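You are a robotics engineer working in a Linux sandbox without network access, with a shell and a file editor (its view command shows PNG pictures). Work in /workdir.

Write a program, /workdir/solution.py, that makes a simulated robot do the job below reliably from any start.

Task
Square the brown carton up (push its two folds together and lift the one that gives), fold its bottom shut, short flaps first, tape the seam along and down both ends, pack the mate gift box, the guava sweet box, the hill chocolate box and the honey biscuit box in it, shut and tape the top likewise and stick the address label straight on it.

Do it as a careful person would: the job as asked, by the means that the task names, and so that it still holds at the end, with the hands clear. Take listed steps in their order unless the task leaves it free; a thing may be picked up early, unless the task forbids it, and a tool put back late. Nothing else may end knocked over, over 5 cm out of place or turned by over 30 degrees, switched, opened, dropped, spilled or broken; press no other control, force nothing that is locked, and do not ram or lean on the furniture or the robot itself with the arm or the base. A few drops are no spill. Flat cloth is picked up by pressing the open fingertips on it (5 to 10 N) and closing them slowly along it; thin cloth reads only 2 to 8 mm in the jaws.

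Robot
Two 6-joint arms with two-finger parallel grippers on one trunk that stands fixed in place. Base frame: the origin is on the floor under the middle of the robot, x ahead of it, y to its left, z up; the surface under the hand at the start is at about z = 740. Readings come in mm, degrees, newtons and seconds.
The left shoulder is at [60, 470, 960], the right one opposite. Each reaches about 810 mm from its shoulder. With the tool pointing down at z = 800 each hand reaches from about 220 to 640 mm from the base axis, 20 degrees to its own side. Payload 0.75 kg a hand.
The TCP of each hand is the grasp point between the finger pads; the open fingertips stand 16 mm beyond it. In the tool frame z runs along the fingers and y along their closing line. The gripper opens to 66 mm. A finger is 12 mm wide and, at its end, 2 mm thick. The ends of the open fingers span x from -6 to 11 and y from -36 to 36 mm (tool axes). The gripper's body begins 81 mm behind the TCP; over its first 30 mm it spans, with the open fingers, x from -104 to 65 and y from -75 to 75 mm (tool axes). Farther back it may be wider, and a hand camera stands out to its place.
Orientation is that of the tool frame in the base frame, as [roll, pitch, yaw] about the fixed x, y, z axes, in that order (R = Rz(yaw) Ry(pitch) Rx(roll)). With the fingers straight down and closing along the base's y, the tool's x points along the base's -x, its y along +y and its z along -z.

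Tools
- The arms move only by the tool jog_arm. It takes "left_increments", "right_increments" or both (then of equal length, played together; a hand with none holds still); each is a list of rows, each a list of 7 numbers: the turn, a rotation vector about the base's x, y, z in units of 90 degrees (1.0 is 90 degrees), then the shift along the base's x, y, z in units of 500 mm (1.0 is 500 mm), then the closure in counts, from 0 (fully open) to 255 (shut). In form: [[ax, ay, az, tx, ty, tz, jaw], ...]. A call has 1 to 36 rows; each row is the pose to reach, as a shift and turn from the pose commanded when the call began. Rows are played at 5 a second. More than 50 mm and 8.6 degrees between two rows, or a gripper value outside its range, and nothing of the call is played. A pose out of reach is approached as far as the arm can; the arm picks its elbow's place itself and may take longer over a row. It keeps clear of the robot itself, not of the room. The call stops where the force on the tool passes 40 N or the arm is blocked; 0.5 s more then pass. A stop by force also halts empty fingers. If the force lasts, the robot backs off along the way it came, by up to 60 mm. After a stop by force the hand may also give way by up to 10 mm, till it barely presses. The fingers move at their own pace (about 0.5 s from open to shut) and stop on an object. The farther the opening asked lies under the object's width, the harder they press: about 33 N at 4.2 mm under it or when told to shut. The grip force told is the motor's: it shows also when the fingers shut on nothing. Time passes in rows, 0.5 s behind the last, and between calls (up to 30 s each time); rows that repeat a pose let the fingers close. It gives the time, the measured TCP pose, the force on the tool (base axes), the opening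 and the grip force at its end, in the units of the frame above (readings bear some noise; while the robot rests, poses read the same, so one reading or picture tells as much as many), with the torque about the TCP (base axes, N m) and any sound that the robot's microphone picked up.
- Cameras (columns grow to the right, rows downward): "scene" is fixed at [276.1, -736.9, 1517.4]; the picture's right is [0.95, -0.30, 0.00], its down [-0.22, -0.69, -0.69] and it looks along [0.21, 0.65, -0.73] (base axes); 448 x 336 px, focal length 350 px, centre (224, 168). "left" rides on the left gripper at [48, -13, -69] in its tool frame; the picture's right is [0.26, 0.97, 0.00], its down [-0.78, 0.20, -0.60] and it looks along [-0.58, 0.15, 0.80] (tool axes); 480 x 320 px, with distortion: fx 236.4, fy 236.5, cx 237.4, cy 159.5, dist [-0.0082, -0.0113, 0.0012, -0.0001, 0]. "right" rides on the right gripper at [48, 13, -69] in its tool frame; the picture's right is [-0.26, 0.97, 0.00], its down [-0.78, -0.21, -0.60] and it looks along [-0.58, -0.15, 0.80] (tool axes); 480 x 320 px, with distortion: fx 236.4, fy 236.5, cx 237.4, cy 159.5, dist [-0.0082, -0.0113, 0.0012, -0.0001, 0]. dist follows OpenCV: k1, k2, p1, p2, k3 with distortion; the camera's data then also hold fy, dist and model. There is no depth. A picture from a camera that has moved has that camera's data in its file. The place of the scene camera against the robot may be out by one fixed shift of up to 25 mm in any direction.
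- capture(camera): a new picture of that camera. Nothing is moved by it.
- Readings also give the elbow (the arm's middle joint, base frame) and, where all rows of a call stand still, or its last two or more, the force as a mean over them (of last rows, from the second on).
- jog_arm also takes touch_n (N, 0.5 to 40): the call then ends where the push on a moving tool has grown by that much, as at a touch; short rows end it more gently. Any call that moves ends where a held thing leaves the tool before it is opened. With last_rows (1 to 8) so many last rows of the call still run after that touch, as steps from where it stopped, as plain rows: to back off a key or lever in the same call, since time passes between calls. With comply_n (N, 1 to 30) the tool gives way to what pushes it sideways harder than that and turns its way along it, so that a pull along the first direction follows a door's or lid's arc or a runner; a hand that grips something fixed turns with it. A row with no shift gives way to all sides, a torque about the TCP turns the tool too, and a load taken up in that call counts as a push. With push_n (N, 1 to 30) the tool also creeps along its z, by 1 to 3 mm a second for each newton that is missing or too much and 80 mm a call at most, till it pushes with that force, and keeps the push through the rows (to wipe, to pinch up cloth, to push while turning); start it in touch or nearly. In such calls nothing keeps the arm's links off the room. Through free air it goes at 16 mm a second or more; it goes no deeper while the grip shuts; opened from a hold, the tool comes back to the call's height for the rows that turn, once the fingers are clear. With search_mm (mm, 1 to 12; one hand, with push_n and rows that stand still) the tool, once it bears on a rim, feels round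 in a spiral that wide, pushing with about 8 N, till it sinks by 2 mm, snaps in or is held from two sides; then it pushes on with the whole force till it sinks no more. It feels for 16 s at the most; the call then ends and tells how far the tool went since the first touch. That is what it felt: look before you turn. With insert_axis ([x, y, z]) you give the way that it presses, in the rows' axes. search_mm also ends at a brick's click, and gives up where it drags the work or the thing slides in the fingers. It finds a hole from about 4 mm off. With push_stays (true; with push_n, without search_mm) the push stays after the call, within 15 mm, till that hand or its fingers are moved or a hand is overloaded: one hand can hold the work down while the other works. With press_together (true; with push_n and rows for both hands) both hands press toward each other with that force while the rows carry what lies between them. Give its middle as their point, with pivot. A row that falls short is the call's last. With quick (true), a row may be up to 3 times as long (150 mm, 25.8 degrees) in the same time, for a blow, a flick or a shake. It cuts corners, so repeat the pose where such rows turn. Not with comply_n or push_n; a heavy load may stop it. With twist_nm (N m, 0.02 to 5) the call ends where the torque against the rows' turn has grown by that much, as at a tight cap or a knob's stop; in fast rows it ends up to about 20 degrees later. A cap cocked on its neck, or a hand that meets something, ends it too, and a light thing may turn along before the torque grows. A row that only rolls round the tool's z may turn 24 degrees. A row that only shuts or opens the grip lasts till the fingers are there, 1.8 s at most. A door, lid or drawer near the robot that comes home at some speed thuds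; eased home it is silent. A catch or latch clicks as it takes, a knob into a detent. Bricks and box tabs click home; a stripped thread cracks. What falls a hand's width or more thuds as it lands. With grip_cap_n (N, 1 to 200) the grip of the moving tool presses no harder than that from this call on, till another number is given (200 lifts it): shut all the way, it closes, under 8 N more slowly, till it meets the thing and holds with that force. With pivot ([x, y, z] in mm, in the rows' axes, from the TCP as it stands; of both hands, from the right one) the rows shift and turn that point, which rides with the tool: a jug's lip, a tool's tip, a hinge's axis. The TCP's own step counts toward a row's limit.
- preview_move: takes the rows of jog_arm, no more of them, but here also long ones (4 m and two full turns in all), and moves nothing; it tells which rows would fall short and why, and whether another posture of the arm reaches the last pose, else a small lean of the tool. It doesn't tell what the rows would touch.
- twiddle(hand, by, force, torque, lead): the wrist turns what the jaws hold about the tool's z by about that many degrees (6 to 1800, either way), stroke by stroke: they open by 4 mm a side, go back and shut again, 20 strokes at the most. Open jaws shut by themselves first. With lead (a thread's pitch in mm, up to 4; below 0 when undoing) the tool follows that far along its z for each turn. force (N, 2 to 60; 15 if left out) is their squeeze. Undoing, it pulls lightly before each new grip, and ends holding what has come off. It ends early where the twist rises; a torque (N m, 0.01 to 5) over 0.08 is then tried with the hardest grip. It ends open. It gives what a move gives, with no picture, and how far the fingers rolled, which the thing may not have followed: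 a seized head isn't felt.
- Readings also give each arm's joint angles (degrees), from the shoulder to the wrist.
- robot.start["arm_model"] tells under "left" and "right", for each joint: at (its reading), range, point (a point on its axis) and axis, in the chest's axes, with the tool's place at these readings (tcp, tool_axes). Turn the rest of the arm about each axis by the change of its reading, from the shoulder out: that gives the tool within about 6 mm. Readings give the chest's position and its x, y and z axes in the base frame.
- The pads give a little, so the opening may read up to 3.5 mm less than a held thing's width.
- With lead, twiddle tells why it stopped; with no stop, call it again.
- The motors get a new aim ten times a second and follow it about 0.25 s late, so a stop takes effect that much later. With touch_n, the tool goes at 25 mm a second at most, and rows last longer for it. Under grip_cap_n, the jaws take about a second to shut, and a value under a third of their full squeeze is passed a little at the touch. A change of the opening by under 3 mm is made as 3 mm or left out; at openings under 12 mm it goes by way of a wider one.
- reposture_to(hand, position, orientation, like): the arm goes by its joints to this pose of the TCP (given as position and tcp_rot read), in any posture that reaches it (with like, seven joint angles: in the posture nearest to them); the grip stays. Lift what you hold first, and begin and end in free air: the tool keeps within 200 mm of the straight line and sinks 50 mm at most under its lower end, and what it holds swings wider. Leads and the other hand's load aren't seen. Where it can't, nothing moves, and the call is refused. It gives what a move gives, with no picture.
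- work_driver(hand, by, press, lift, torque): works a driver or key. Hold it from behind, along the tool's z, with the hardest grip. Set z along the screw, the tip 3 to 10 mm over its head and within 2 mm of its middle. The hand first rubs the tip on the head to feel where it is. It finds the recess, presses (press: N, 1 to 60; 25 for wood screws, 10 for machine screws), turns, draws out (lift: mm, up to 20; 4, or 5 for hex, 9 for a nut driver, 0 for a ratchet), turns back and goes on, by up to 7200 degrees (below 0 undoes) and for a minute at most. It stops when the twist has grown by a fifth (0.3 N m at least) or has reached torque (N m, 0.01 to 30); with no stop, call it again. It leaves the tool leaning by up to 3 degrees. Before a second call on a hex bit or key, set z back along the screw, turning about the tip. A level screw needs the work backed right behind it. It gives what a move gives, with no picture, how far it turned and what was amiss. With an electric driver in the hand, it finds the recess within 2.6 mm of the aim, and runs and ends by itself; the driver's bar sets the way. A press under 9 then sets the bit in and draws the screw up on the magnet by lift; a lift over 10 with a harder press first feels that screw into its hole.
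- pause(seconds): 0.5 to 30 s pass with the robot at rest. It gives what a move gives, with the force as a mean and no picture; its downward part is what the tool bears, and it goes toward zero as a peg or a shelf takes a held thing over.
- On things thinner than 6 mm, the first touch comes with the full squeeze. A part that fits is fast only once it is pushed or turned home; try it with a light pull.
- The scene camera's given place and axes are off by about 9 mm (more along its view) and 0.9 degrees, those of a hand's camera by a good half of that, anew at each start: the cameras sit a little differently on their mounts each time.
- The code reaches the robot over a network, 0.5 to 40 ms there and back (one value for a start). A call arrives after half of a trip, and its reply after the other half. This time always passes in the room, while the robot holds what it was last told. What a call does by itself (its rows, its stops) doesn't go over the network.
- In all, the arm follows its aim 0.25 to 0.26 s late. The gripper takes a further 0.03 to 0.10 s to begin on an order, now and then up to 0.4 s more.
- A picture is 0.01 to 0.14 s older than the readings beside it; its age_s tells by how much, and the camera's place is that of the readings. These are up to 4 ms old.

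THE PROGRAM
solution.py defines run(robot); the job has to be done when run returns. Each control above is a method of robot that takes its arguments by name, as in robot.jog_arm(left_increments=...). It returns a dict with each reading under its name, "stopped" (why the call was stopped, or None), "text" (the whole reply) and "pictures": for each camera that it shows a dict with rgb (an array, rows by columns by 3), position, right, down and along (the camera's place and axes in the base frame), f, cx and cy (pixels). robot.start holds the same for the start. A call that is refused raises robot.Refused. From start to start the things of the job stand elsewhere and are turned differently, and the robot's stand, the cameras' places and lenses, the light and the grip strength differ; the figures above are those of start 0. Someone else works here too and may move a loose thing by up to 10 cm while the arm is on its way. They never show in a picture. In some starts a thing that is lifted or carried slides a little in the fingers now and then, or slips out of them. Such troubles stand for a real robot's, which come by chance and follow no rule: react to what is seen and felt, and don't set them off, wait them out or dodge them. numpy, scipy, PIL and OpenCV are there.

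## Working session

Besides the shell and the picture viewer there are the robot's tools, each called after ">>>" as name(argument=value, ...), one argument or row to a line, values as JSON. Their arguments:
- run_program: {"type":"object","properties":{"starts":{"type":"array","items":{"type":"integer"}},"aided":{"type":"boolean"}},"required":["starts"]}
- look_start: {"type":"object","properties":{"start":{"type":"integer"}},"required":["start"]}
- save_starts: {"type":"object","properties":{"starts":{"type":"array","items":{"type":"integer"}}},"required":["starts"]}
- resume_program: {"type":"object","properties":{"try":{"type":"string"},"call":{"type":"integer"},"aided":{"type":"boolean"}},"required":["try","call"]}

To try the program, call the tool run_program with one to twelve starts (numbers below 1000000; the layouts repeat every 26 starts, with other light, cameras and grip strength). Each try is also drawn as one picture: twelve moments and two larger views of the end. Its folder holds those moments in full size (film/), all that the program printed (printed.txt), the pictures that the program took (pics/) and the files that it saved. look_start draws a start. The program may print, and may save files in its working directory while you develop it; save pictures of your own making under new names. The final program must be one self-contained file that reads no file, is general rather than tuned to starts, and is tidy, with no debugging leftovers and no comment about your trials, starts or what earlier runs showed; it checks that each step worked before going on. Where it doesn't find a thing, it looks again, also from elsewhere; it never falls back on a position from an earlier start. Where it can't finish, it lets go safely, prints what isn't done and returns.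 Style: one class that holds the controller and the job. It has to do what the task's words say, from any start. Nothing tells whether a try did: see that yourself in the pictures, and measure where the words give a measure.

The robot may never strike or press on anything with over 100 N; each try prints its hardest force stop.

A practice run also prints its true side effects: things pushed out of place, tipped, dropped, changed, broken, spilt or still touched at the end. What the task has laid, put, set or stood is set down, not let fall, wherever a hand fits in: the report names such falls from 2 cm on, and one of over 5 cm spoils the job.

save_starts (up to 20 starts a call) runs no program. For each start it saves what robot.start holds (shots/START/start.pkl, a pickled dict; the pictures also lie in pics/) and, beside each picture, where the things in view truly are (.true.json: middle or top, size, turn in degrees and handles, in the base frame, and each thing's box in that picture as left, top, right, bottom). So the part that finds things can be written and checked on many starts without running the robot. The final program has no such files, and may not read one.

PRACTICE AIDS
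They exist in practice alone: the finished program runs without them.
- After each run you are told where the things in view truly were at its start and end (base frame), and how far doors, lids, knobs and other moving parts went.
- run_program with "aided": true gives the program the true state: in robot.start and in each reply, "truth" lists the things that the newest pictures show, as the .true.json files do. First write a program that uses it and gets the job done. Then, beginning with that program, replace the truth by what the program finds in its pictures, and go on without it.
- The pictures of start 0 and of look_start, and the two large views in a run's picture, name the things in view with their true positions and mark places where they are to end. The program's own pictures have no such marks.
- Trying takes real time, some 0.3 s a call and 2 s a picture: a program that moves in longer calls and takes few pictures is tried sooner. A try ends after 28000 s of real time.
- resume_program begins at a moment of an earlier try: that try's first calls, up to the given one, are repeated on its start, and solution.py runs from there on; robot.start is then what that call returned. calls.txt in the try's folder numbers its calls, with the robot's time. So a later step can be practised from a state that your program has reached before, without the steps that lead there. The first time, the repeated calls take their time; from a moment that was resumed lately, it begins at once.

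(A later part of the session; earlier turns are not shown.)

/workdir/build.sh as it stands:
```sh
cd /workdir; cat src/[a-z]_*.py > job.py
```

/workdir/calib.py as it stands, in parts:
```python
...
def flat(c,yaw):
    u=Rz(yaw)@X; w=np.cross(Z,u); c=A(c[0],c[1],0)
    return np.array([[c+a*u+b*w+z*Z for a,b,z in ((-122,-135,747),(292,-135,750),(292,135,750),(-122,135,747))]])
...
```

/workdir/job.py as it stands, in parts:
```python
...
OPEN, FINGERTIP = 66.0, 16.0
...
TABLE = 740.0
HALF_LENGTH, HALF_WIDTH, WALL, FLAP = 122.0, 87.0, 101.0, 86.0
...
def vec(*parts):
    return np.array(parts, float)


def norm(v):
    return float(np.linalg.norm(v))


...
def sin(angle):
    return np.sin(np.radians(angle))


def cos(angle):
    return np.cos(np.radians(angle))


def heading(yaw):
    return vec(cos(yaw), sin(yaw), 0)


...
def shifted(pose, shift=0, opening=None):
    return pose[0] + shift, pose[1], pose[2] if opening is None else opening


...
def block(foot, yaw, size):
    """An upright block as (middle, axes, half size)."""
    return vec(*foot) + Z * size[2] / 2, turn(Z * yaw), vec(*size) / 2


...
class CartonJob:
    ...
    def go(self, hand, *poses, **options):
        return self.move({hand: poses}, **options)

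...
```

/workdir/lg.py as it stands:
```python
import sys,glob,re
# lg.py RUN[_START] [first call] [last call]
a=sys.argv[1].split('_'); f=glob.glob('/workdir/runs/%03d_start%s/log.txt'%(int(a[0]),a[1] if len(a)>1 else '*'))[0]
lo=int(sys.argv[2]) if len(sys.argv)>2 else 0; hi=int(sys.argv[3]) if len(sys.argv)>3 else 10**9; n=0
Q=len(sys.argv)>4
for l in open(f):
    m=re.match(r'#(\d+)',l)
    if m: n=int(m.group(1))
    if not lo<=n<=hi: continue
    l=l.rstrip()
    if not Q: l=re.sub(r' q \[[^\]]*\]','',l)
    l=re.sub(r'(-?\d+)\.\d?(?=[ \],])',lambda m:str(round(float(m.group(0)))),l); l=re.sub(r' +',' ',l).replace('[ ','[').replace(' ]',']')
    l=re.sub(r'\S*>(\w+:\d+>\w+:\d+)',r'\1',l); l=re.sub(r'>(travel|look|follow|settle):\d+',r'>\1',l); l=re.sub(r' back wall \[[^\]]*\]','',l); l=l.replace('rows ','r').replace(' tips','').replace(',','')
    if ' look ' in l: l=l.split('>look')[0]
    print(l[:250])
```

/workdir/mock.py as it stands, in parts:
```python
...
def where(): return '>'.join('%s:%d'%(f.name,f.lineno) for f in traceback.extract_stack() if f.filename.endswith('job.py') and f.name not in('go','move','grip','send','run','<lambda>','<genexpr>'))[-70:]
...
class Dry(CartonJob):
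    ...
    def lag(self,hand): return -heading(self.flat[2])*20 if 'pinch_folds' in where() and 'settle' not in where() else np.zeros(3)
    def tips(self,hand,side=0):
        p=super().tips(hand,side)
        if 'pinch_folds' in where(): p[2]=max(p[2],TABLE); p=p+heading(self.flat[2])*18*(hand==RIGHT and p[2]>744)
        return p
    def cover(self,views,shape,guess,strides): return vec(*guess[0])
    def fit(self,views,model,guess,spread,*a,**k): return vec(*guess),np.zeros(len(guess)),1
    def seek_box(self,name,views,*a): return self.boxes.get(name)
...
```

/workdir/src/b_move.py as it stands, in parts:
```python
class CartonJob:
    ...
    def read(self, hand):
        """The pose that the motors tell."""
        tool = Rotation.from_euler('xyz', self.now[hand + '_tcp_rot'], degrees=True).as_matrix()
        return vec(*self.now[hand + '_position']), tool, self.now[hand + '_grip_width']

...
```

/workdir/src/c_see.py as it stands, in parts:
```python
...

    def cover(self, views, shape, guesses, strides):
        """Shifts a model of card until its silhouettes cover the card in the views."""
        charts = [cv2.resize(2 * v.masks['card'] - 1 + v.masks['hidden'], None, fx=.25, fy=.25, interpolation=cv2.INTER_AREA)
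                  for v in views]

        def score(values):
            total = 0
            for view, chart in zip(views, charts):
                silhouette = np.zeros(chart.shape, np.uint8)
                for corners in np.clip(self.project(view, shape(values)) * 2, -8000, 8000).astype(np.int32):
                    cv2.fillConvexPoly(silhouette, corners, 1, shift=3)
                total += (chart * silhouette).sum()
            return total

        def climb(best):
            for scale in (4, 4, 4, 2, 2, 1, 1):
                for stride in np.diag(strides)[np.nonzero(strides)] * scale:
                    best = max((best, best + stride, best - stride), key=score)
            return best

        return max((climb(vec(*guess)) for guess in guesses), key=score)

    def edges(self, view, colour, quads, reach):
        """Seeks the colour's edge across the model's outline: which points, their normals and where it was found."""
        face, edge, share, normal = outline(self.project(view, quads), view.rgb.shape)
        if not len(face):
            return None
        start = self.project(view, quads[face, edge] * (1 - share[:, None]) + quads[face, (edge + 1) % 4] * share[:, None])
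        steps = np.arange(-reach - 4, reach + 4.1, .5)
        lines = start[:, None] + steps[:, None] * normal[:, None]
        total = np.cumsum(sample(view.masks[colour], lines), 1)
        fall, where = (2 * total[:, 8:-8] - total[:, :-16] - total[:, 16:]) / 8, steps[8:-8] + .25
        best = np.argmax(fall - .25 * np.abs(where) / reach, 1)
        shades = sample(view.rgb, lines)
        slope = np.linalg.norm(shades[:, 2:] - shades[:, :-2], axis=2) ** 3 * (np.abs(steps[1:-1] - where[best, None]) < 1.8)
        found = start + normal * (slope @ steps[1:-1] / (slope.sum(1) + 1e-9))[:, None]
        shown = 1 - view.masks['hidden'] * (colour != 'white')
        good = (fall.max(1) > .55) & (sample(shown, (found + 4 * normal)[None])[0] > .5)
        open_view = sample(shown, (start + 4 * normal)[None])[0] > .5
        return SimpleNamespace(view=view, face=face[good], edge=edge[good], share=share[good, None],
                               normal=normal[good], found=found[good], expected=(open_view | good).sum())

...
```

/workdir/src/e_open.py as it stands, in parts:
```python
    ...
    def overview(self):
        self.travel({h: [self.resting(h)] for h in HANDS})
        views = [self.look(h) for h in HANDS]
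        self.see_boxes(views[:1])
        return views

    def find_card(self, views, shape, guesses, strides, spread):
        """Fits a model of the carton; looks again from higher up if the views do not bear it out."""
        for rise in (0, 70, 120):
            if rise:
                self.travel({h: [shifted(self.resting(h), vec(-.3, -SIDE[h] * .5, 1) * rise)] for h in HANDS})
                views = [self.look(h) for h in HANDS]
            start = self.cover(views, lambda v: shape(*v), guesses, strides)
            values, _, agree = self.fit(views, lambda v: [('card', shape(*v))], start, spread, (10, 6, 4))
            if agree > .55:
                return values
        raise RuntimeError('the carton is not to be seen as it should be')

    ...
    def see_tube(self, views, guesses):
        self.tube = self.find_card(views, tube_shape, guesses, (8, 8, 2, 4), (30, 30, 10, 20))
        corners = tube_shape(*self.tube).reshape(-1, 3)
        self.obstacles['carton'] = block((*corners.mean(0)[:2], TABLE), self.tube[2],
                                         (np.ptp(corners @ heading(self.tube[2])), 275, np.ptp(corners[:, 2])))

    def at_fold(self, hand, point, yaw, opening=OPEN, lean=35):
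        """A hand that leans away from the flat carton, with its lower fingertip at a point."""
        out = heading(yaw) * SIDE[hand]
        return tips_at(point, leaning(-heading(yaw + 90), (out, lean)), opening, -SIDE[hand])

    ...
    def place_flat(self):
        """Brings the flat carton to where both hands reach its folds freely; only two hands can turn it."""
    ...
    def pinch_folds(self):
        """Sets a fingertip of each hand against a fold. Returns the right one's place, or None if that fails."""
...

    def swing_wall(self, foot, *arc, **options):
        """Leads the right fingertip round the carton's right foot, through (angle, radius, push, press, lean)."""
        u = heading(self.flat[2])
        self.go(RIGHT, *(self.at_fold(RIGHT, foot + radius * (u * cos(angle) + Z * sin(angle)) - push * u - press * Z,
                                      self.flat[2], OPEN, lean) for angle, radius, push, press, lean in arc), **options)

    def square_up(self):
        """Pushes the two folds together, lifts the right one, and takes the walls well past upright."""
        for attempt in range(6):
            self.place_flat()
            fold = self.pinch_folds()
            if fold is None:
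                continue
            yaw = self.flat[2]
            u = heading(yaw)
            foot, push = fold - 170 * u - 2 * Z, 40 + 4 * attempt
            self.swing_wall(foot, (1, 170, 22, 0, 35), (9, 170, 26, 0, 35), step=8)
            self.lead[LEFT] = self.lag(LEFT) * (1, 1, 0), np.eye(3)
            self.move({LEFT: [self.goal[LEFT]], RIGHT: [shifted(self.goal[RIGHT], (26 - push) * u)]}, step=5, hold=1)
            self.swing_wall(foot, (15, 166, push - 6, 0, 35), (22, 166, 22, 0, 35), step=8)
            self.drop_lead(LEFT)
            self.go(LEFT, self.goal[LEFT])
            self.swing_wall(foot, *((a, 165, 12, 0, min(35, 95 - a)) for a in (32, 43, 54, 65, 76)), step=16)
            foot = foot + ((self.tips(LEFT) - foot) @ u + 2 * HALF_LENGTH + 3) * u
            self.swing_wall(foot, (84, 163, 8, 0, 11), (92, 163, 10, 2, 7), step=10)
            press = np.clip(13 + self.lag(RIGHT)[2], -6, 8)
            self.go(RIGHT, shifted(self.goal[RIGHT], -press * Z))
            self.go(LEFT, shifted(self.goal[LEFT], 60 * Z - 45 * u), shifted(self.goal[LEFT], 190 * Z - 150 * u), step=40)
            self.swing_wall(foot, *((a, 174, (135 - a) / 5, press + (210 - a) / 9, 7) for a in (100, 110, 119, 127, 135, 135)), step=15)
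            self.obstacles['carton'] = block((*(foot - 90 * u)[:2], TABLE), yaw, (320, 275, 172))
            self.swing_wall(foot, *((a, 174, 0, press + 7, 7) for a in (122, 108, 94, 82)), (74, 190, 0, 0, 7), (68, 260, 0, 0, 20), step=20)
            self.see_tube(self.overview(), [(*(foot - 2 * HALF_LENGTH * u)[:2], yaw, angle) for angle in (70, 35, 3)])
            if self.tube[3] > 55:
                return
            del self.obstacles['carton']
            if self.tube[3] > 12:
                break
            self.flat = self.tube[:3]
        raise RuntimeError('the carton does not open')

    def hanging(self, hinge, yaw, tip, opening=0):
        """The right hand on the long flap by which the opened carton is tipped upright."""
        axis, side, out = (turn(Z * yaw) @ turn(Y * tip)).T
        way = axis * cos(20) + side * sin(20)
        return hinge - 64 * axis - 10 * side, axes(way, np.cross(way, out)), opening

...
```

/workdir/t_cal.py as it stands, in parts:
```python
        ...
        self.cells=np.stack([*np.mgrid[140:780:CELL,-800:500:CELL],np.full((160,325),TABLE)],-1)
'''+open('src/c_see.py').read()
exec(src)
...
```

```bash
cd /workdir; python3 - <<'E'
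p='src/e_open.py'; s=open(p).read()
s=s.replace("def at_fold(self, hand, point, yaw, opening=OPEN, lean=35):","def at_fold(self, hand, point, yaw, opening=OPEN, lean=15):")
s=s.replace("""            start = self.cover(views, lambda v: shape(*v), guesses, strides)
            values, _, agree = self.fit(views, lambda v: [('card', shape(*v))], start, spread, (10, 6, 4))
            if agree > .55:
                return values
""","""            best = None, .55
            for guess, share in itertools.product(guesses, (1, 0)):
                start = self.cover(views, lambda v: shape(*v), guess, np.multiply(strides, share))
                values, _, agree = self.fit(views, lambda v: [('card', shape(*v))], start, spread, (10, 6, 4) if share else (24, 14, 8, 4))
                best = max(best, (values, agree), key=lambda fit: fit[1])
                if agree > .7:
                    break
            if best[0] is not None:
                return best[0]
""")
s=s.replace("for rise in (0, 70, 120):","for rise in (0, 50, 95):")
i=s.index("    def swing_wall"); k=s.index("    def hanging")
s=s[:i]+'''    def swing_wall(self, foot, *arc, **options):
        """Leads the right fingertip round the carton's right foot, through (angle, radius, push, press, lean)."""
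        u = heading(self.flat[2])
        return self.go(RIGHT, *(self.at_fold(RIGHT, foot + radius * (u * cos(angle) + Z * sin(angle)) - push * u - press * Z,
                                             self.flat[2], OPEN, lean) for angle, radius, push, press, lean in arc), **options)

    def raise_fold(self, fold):
        """Lifts the right fold, pushes till it gives and takes the walls upright. Returns the right foot, or None."""
        u, stop = heading(self.flat[2]), self.tips(LEFT)
        foot = fold - 170 * u - 2 * Z
        self.swing_wall(foot, (1, 170, 20, 0, 15), (14, 170, 22, 0, 15), (28, 170, 16, 0, 15), step=10)
        for push in (30, 42, 54, 64):
            if self.swing_wall(foot, (28, 170, push, 0, 15), step=6, hold=1):
                break
            if norm(self.tips(RIGHT, -1) - self.tips(LEFT)) < norm(fold - stop) - 7:
                self.swing_wall(foot, *((a, 166, 10, 0, 15) for a in (34, 44, 55, 66, 76)), step=14)
                foot = foot + ((self.tips(LEFT) - stop) @ u) * u
                if norm(self.lag(RIGHT)) < 30 and not self.swing_wall(foot, (84, 163, 8, 0, 11), (92, 163, 10, 2, 7), step=10):
                    return foot
                break
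        self.swing_wall(foot, (28, 185, 0, 0, 15), (2, 200, 0, 0, 15), (2, 215, 0, -80, 15), step=20)
        self.go(LEFT, shifted(self.goal[LEFT], 70 * Z - 30 * u))
        return None

    def square_up(self):
        """Pushes the two folds together, lifts the right one, and takes the walls well past upright, as they spring back."""
        for _ in range(6):
            self.place_flat()
            fold = self.pinch_folds()
            foot = None if fold is None else self.raise_fold(fold)
            if foot is None:
                continue
            yaw = self.flat[2]
            u = heading(yaw)
            press = np.clip(13 + self.lag(RIGHT)[2], -6, 8)
            self.go(RIGHT, shifted(self.goal[RIGHT], -press * Z))
            self.go(LEFT, shifted(self.goal[LEFT], 60 * Z - 45 * u), shifted(self.goal[LEFT], 190 * Z - 150 * u), step=40)
            self.swing_wall(foot, *((a, 174, (135 - a) / 5, press + (210 - a) / 9, 7) for a in (100, 110, 119, 127, 135, 135)), step=15)
            self.obstacles['carton'] = block((*(foot - 90 * u)[:2], TABLE), yaw, (320, 275, 172))
            self.swing_wall(foot, *((a, 174, 0, press + 7, 7) for a in (122, 108, 94, 82)), (74, 190, 0, 0, 7), (68, 260, 0, 0, 20), step=20)
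            self.see_tube(self.overview(), [(*(foot - 2 * HALF_LENGTH * u)[:2], yaw, angle) for angle in (70, 35, 3)])
            if self.tube[3] > 55:
                return
            del self.obstacles['carton']
            if self.tube[3] > 12:
                break
            self.flat = self.tube[:3]
        raise RuntimeError('the carton does not open')

'''+s[k:]
open(p,'w').write(s)
p='src/c_see.py'; s=open(p).read()
i=s.index("        def climb(best)"); k=s.index("    def edges")
s=s[:i]+'''        best = vec(*guess)
        for scale, stride in itertools.product((4, 4, 4, 2, 2, 1, 1), np.diag(strides)[np.nonzero(strides)]):
            best = max((best, best + stride * scale, best - stride * scale), key=score)
        return best

'''+s[k:]
s=s.replace("def cover(self, views, shape, guesses, strides):","def cover(self, views, shape, guess, strides):")
open(p,'w').write(s)
s=open('mock.py').read()
s=s.replace("return vec(*guess[0])","return vec(*guess)")
s=s.replace("        if 'pinch_folds' in where(): p[2]","        if 'raise_fold' in where() and hand==RIGHT: p=p+heading(self.flat[2])*18\n        if 'pinch_folds' in where(): p[2]")
open('mock.py','w').write(s)
E
sh build.sh; python3 mock.py 0 13 | grep -v 'take_gun\|put_gun' | cut -c1-230
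sed -i "s/r'square_up:\\\\d+>swing_wall'/r'swing_wall'/" solution.py; cat solution.py
```

```text
start 0
    [(270, 315, 75, True), (326, 167, 131, True), (375, 255, 120, True), (497, 194, -89, True)]
    flat [395. -15. -90.] 0
   t 416 calls 229 pics 52 findthi 8+0; makeroo 20+0; placepla 0+0; squareup 35+1; standup 19+0; foldfla 15+0; trapfla 14+0; foldfla 16+0; tapebot 61+1; turnove 20+0; packbox 66+1; foldfla 15+0; trapfla 14+0; foldfla 16+0; tapetop
start 13
    [(555, 270, 75, True), (309, 264, -138, True), (490, 172, -16, True), (434, 314, -30, True)]
    flat [381.  55. -90.] 8
   t 401 calls 221 pics 51 findthi 8+0; makeroo 10+0; placepla 0+0; squareup 35+1; standup 19+0; foldfla 15+0; trapfla 14+0; foldfla 16+0; tapebot 62+1; turnove 20+0; packbox 59+1; foldfla 15+0; trapfla 14+0; foldfla 16+0; tapetop
import sys; sys.path.insert(0,'/workdir')
from devrun import *
def run(robot): main(robot,src=75,first=3,last=10,watch=(r'swing_wall',r'(trap_short|long)_flaps:\d+$',r'tape:\d+$',r'turn_over:\d+$'))
```

>>> resume_program(
  try="075_start0",
  call=39,
  aided=true,
)

```text
start 0: the program ran to its end; ended at 94 s after 51 calls; force stops 0; side effects: parcel right is still touched; parcel does not stay where it was left; picture: runs/078_start0/film.png
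truly, at the start (base frame, mm): brown carton middle [420.0, -165.0, 742.0], turned -90.0 degrees; mate gift box middle [330.0, 25.0, 760.0], turned 0.0 degrees; brown carton inside top [375.0, -165.0, 828.0], turned -90.0 degrees; guava sweet box middle [326.0, 167.0, 757.0], turned 131.0 degrees; hill chocolate box middle [481.0, 93.0, 753.0], turned -162.0 degrees; honey biscuit box middle [497.0, 194.0, 760.0], turned -89.0 degrees; address label middle [590.0, 80.0, 815.0], turned -90.0 degrees; brown carton left bottom flap middle [330.0, -130.0, 749.0], turned to 0.0 degrees (shut 90.0, open 0.0); brown carton front bottom flap middle [326.0, -165.0, 742.0], turned to 0.0 degrees (shut 90.0, open 0.0); brown carton left wall middle [420.0, -130.0, 749.0], turned to 2.0 degrees (shut 90.0, open 0.0); label feeder middle [616.0, 80.0, 777.0], turned -90.0 degrees; brown carton back bottom flap middle [326.0, -335.0, 752.0], turned to 0.0 degrees (shut 90.0, open 0.0); brown carton left top flap middle [510.0, -130.0, 749.0], turned to 0.0 degrees (shut 90.0, open 0.0); brown carton front top flap middle [514.0, -165.0, 742.0], turned to 0.0 degrees (shut 90.0, open 0.0); brown carton back wall middle [420.0, -335.0, 752.0], turned to 178.0 degrees (shut 90.0, open 0.0); brown carton right bottom flap middle [330.0, -370.0, 745.0], turned to -0.0 degrees (shut 90.0, open 0.0)
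truly, at the end (base frame, mm): brown carton middle [407.0, -418.0, 951.0], turned -77.0 degrees; mate gift box middle [621.0, 207.0, 760.0], turned -180.0 degrees; guava sweet box middle [315.0, 166.0, 757.0], turned 105.0 degrees; hill chocolate box middle [376.0, 255.0, 753.0], turned -60.0 degrees; honey biscuit box middle [497.0, 194.0, 760.0], turned -89.0 degrees; address label middle [590.0, 80.0, 815.0], turned -90.0 degrees; brown carton right wall middle [364.0, -442.0, 1123.0], turned to 61.7 degrees (shut 90.0, open 0.0); brown carton right top flap middle [422.0, -377.0, 1146.0], turned to -0.0 degrees (shut 90.0, open 0.0); brown carton back wall middle [298.0, -365.0, 1074.0], turned to 118.3 degrees (shut 90.0, open 0.0); brown carton back top flap middle [358.0, -297.0, 1099.0], turned to -0.6 degrees (shut 90.0, open 0.0); brown carton right bottom flap middle [307.0, -507.0, 1099.0], turned to -0.3 degrees (shut 90.0, open 0.0); brown carton back bottom flap middle [238.0, -433.0, 1050.0], turned to -0.0 degrees (shut 90.0, open 0.0); brown carton front top flap middle [467.0, -350.0, 975.0], turned to 0.7 degrees (shut 90.0, open 0.0); brown carton front bottom flap middle [346.0, -485.0, 927.0], turned to 1.3 degrees (shut 90.0, open 0.0); brown carton left wall middle [340.0, -341.0, 903.0], turned to 61.7 degrees (shut 90.0, open 0.0); brown carton left top flap middle [399.0, -277.0, 927.0], turned to 2.0 degrees (shut 90.0, open 0.0)
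truly, parts that move: brown carton left bottom flap turns from 90 (shut) to 0 (open) degrees: 0 at the start, 0 to 0.5 on the way, 0.5 at the end; brown carton front bottom flap turns from 90 (shut) to 0 (open) degrees: 0 at the start, 0 to 1.3 on the way, 1.3 at the end; brown carton left wall turns from 90 (shut) to 0 (open) degrees: 2 at the start, 2 to 135 on the way, 61.7 at the end; brown carton back bottom flap turns from 90 (shut) to 0 (open) degrees: 0 at the start, 0 to 0 on the way, -0 at the end; brown carton left top flap turns from 90 (shut) to 0 (open) degrees: 0 at the start, 0 to 15.7 on the way, 2 at the end; brown carton front top flap turns from 90 (shut) to 0 (open) degrees: 0 at the start, 0 to 0.7 on the way, 0.7 at the end; brown carton back wall turns from 90 (shut) to 0 (open) degrees: 178 at the start, 45 to 178 on the way, 118.3 at the end; brown carton right bottom flap turns from 90 (shut) to 0 (open) degrees: -0 at the start, -0.3 to -0 on the way, -0.3 at the end
== step 3 square the carton up: call 39, sim 46, wall 0
FAILED at call 90      ~~~~~~~~~~~^^
  File "/workdir/job.py", line 1063, in square_up
    self.see_tube(self.overview(), [(*(foot - 2 * HALF_LENGTH * u)[:2], yaw, angle) for angle in (70, 35, 3)])
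    ~~~~~~~~~~~~~^^^^^^^^^^^^^^^^^^^^^^^^^^^^^^^^^^^^^^^^^^^^^^^^^^^^^^^^^^^^^^^^^^^^^^^^^^^^^^^^^^^^^^^^^^^^^
  File "/workdir/job.py", line 943, in see_tube
    self.tube = self.find_card(views, tube_shape, guesses, (8, 8, 2, 4), (30, 30, 10, 20))
                ~~~~~~~~~~~~~~^^^^^^^^^^^^^^^^^^^^^^^^^^^^^^^^^^^^^^^^^^^^^^^^^^^^^^^^^^^^
  File "/workdir/job.py", line 937, in find_card
    raise RuntimeError('the carton is not to be seen as it should be')
RuntimeError: the carton is not to be seen as it should be
```

```bash
cd /workdir; ls; ls src; wc -l src/*; python3 lg.py 078 | grep -v "^ T" | grep -v "seek_box\|look " | tail -80
```

```text
__pycache__
build.sh
calib.py
calib2.py
calib3.py
calres.pkl
calres2.pkl
cam.py
colst.py
colst2.py
dev.py
devrun.py
dry.py
fric.py
fric2.py
fric3.py
job.py
kin.py
lg.py
mall.sh
mock.py
mont.py
pics
runs
sag.py
sag2.py
shots
solution.py
src
start0
t_cal.py
tr.py
view
vis.py
vv.py
vw.py
a_head.py
b_move.py
c_see.py
d_start.py
e_open.py
f_flaps.py
g_tape.py
h_pack.py
i_label.py
z_tail.py
  267 src/a_head.py
  230 src/b_move.py
  156 src/c_see.py
  260 src/d_start.py
  195 src/e_open.py
   98 src/f_flaps.py
   96 src/g_tape.py
   64 src/h_pack.py
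   51 src/i_label.py
   19 src/z_tail.py
 1436 total
== step 3 square the carton up: call 39 sim 46 wall 0
#40 t47 overview:917>travel r2 | l [327 189 1114] lag [0 0 3] F [-5 3 -5] w 66 | r [328 -335 1109] lag [0 0 3] F [-5 -1 -3] w 66.0
 fit see_flat:940>find_card:931 [392 -7 -91] -> [401 -7 -91] sd [1 0 0] agree 0.99
#43 t49 take_box:840>travel r5 | l [386 154 858] lag [0 0 3] F [0 1 2] w 66.0
#45 t50 park:894>take_box:851 r3 | l [401 136 791] lag [0 -2 1] F [-4 6 2] w 66.0
#46 t51 take_box:852>settle r1 | l [401 131 792] lag [0 2 0] F [-5 5 1] w 66.0
#47 t52 park:894>take_box:853 r3 | l [401 132 755] lag [0 2 1] F [0 1 3] w 66.0
#48 t53 park:894>take_box:855 r1 | l [400 133 752] lag [1 1 4] F [1 0 2] w 53.2
#49 t55 park:895>travel r4 | l [315 166 811] lag [0 -1 5] F [4 -4 -4] w 53.2
#50 t56 place_flat:995>make_room:909><genexpr>:909>park:896 r4 | l [313 166 753] lag [2 -1 1] F [0 0 5] w 53.2
#51 t58 park:897>put_box:875 r1 | l [313 166 753] lag [2 -1 1] F [-1 1 0] w 66.0
#52 t59 place_flat:995>make_room:909><genexpr>:909>park:898 r3 | l [314 165 814] lag [0 0 2] F [0 0 -3] w 66.0
#53 t60 overview:917>travel r6 | l [328 188 1115] lag [-1 0 3] F [0 -1 -2] w 66 | r [329 -334 1110] lag [-1 0 2] F [-3 -1 -1] w 66.0
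 fit see_flat:940>find_card:931 [393 -7 -91] -> [401 -7 -91] sd [1 0 0] agree 0.98
#56 t63 pinch_folds:1006>travel r7 | l [401 9 812] lag [0 0 3] F [1 0 2] w 0 | r [395 -401 823] lag [1 1 1] F [0 0 3] w 66.0
 fit see_flat:940>find_card:931 [401 -7 -91] -> [404 -10 -91] sd [2 1 0] agree 0.90
#59 t65 square_up:1051>pinch_folds:1011 r6 | l [404 4 741] lag [0 2 -5] F [-8 11 12] w 0 | r [397 -404 750] lag [0 2 -6] F [-7 -2 25] w 65.5
#60 t66 square_up:1051>pinch_folds:1014 r1 | l [404 4 742] lag [0 2 -4] F [-1 0 -1] w 0 | r [395 -404 754] lag [2 2 3] F [2 0 -4] w 66.0
#61 t66 pinch_folds:1015>settle r1 | r [396 -402 757] lag [0 0 0] F [1 0 -4] w 66.0
#62 t68 square_up:1051>pinch_folds:1017 r5 | r [403 -372 757] lag [-5 14 -1] F [-6 -11 4] w 66.0
#63 t69 square_up:1051>pinch_folds:1017 r2 | r [404 -370 757] lag [-6 22 0] F [-5 -14 3] w 66.0
#64 t71 raise_fold:1033>swing_wall:1026 r9 | r [412 -360 834] lag [-8 25 0] F [0 -14 -1] w 66.0
 P65 front [408 -107 765] -91 11 bbf 0 btf 0 bw 178 ftf 0 lbf 0 ltf 0 lw 2 rbf 0 rtf 0
#66 t72 raise_fold:1035>swing_wall:1026 r4 | r [417 -356 834] lag [-12 36 1] F [-6 -20 3] w 66.0
 P67 front [411 -103 765] -90 11 bbf 0 btf 0 bw 178 ftf 0 lbf 0 ltf 0 lw 2 rbf 0 rtf 0
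#68 t74 raise_fold:1035>swing_wall:1026 r4 | r [419 -352 834] lag [-14 43 0] F [-6 -24 4] w 66.0
 P69 front [415 -99 765] -91 11 bbf 0 btf 0 bw 178 ftf 0 lbf 0 ltf 0 lw 2 rbf 0 rtf 0
#70 t75 raise_fold:1035>swing_wall:1026 r4 | r [420 -333 835] lag [-15 36 0] F [-5 -20 6] w 66.0
 P71 front [419 -96 742] -91 0 bbf -0 btf -0 bw 151 ftf 0 lbf -0 ltf -0 lw 29 rbf -0 rtf -0
#72 t79 raise_fold:1038>swing_wall:1026 r15 | r [412 -234 920] lag [-6 4 -4] F [-5 -5 2] w 66.0
 P73 front [409 -109 743] -91 1 bbf -0 btf -0 bw 101 fbf 1 ftf 1 lbf -0 ltf -0 lw 79 rbf -0 rtf -0 rw 79
#74 t80 raise_fold:1040>swing_wall:1026 r6 | r [419 -192 919] lag [-12 12 -7] F [-4 -10 7] w 66.0
 P75 front [414 -122 744] -91 1 bbf -0 btf -0 bw 83 fbf 1 ftf 1 lbf -0 ltf -0 lw 97 rbf -0 rtf -0 rw 97
#76 t81 square_up:1058 r1 | r [417 -186 916] lag [-10 6 -10] F [2 -3 14] w 66.0
#77 t83 square_up:1059 r7 | l [408 156 924] lag [-1 0 4] F [5 -3 0] w 0.0
#78 t86 square_up:1060>swing_wall:1026 r11 | r [422 -80 873] lag [-13 8 -13] F [-6 -9 10] w 66.0
 P79 front [399 -110 743] -96 1 bbf -0 btf -10 bw 45 fbf 1 ftf 1 lbf 0 ltf 16 lw 135 rbf -0 rtf -0 rw 135
#80 t90 square_up:1062>swing_wall:1026 r18 | r [406 -292 998] lag [-2 -2 1] F [4 3 -1] w 66.0
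 P81 front [388 -310 793] -94 25 bbf -0 btf -1 bw 80 fbf 1 ftf 1 lbf 0 ltf 2 lw 100 rbf -0 rtf -0 rw 100
#82 t91 overview:917>travel r5 | l [326 187 1114] lag [1 1 4] F [0 0 -4] w 66 | r [327 -335 1109] lag [0 0 3] F [1 1 -4] w 66.0
 fit see_tube:943>find_card:931 [402 -120 -83 70] -> [410 -129 -87 71] sd [3 12 1 3] agree 0.03
 fit see_tube:943>find_card:931 [410 16 -91 70] -> [368 -55 -56 75] sd [5 4 1 1] agree 0.15
 fit see_tube:943>find_card:931 [418 -104 -89 63] -> [413 -117 -86 69] sd [3 10 1 3] agree 0.04
 fit see_tube:943>find_card:931 [410 16 -91 35] -> [438 79 -94 21] sd [24 13 5 4] agree 0.01
 fit see_tube:943>find_card:931 [410 -104 -89 63] -> [423 -120 -92 65] sd [4 11 2 3] agree 0.04
 fit see_tube:943>find_card:931 [410 16 -91 3] -> [468 35 -112 38] sd [30 30 10 20] agree 0.00
#85 t93 find_card:926>travel r2 | l [312 213 1164] lag [0 1 4] F [1 -1 -2] w 66 | r [312 -360 1158] lag [0 0 4] F [1 0 -4] w 66.0
 fit see_tube:943>find_card:931 [458 -120 -87 62] -> [455 -137 -86 69] sd [5 13 2 4] agree 0.03
 fit see_tube:943>find_card:931 [410 16 -91 70] -> [431 -5 -90 72] sd [5 19 2 5] agree 0.03
 fit see_tube:943>find_card:931 [482 -120 -89 59] -> [493 -152 -94 67] sd [3 6 1 2] agree 0.06
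 fit see_tube:943>find_card:931 [410 16 -91 35] -> [347 -1 -76 9] sd [30 30 10 20] agree 0.00
 fit see_tube:943>find_card:931 [482 -120 -89 59] -> [493 -152 -94 67] sd [3 6 1 2] agree 0.06
 fit see_tube:943>find_card:931 [410 16 -91 3] -> [432 18 -88 -12] sd [23 11 5 8] agree 0.01
#88 t94 find_card:926>travel r2 | l [299 235 1210] lag [-1 1 3] F [-1 0 -4] w 66 | r [299 -383 1204] lag [0 1 3] F [-5 1 -6] w 66.0
 fit see_tube:943>find_card:931 [442 -120 -77 46] -> [456 -129 -76 67] sd [7 6 2 2] agree 0.03
 fit see_tube:943>find_card:931 [410 16 -91 70] -> [446 -3 -85 72] sd [16 18 5 4] agree 0.03
 fit see_tube:943>find_card:931 [474 -128 -85 51] -> [488 -132 -84 71] sd [3 5 1 2] agree 0.07
 fit see_tube:943>find_card:931 [410 16 -91 35] -> [486 45 -104 11] sd [30 30 10 20] agree 0.00
 fit see_tube:943>find_card:931 [474 -128 -85 51] -> [488 -132 -84 71] sd [3 5 1 2] agree 0.07
 fit see_tube:943>find_card:931 [410 16 -91 3] -> [431 60 -90 20] sd [30 30 10 20] agree 0.00
FAILED at call 90 ~~~~~~~~~~~^^
 File "/workdir/job.py" line 1063 in square_up
 self.see_tube(self.overview() [(*(foot - 2 * HALF_LENGTH * u)[:2] yaw angle) for angle in (70 35 3)])
 ~~~~~~~~~~~~~^^^^^^^^^^^^^^^^^^^^^^^^^^^^^^^^^^^^^^^^^^^^^^^^^^^^^^^^^^^^^^^^^^^^^^^^^^^^^^^^^^^^^^^^^^^^^
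 File "/workdir/job.py" line 943 in see_tube
 self.tube = self.find_card(views tube_shape guesses (8 8 2 4) (30 30 10 20))
 ~~~~~~~~~~~~~~^^^^^^^^^^^^^^^^^^^^^^^^^^^^^^^^^^^^^^^^^^^^^^^^^^^^^^^^^^^^
 File "/workdir/job.py" line 937 in find_card
 raise RuntimeError('the carton is not to be seen as it should be')
RuntimeError: the carton is not to be seen as it should be
```

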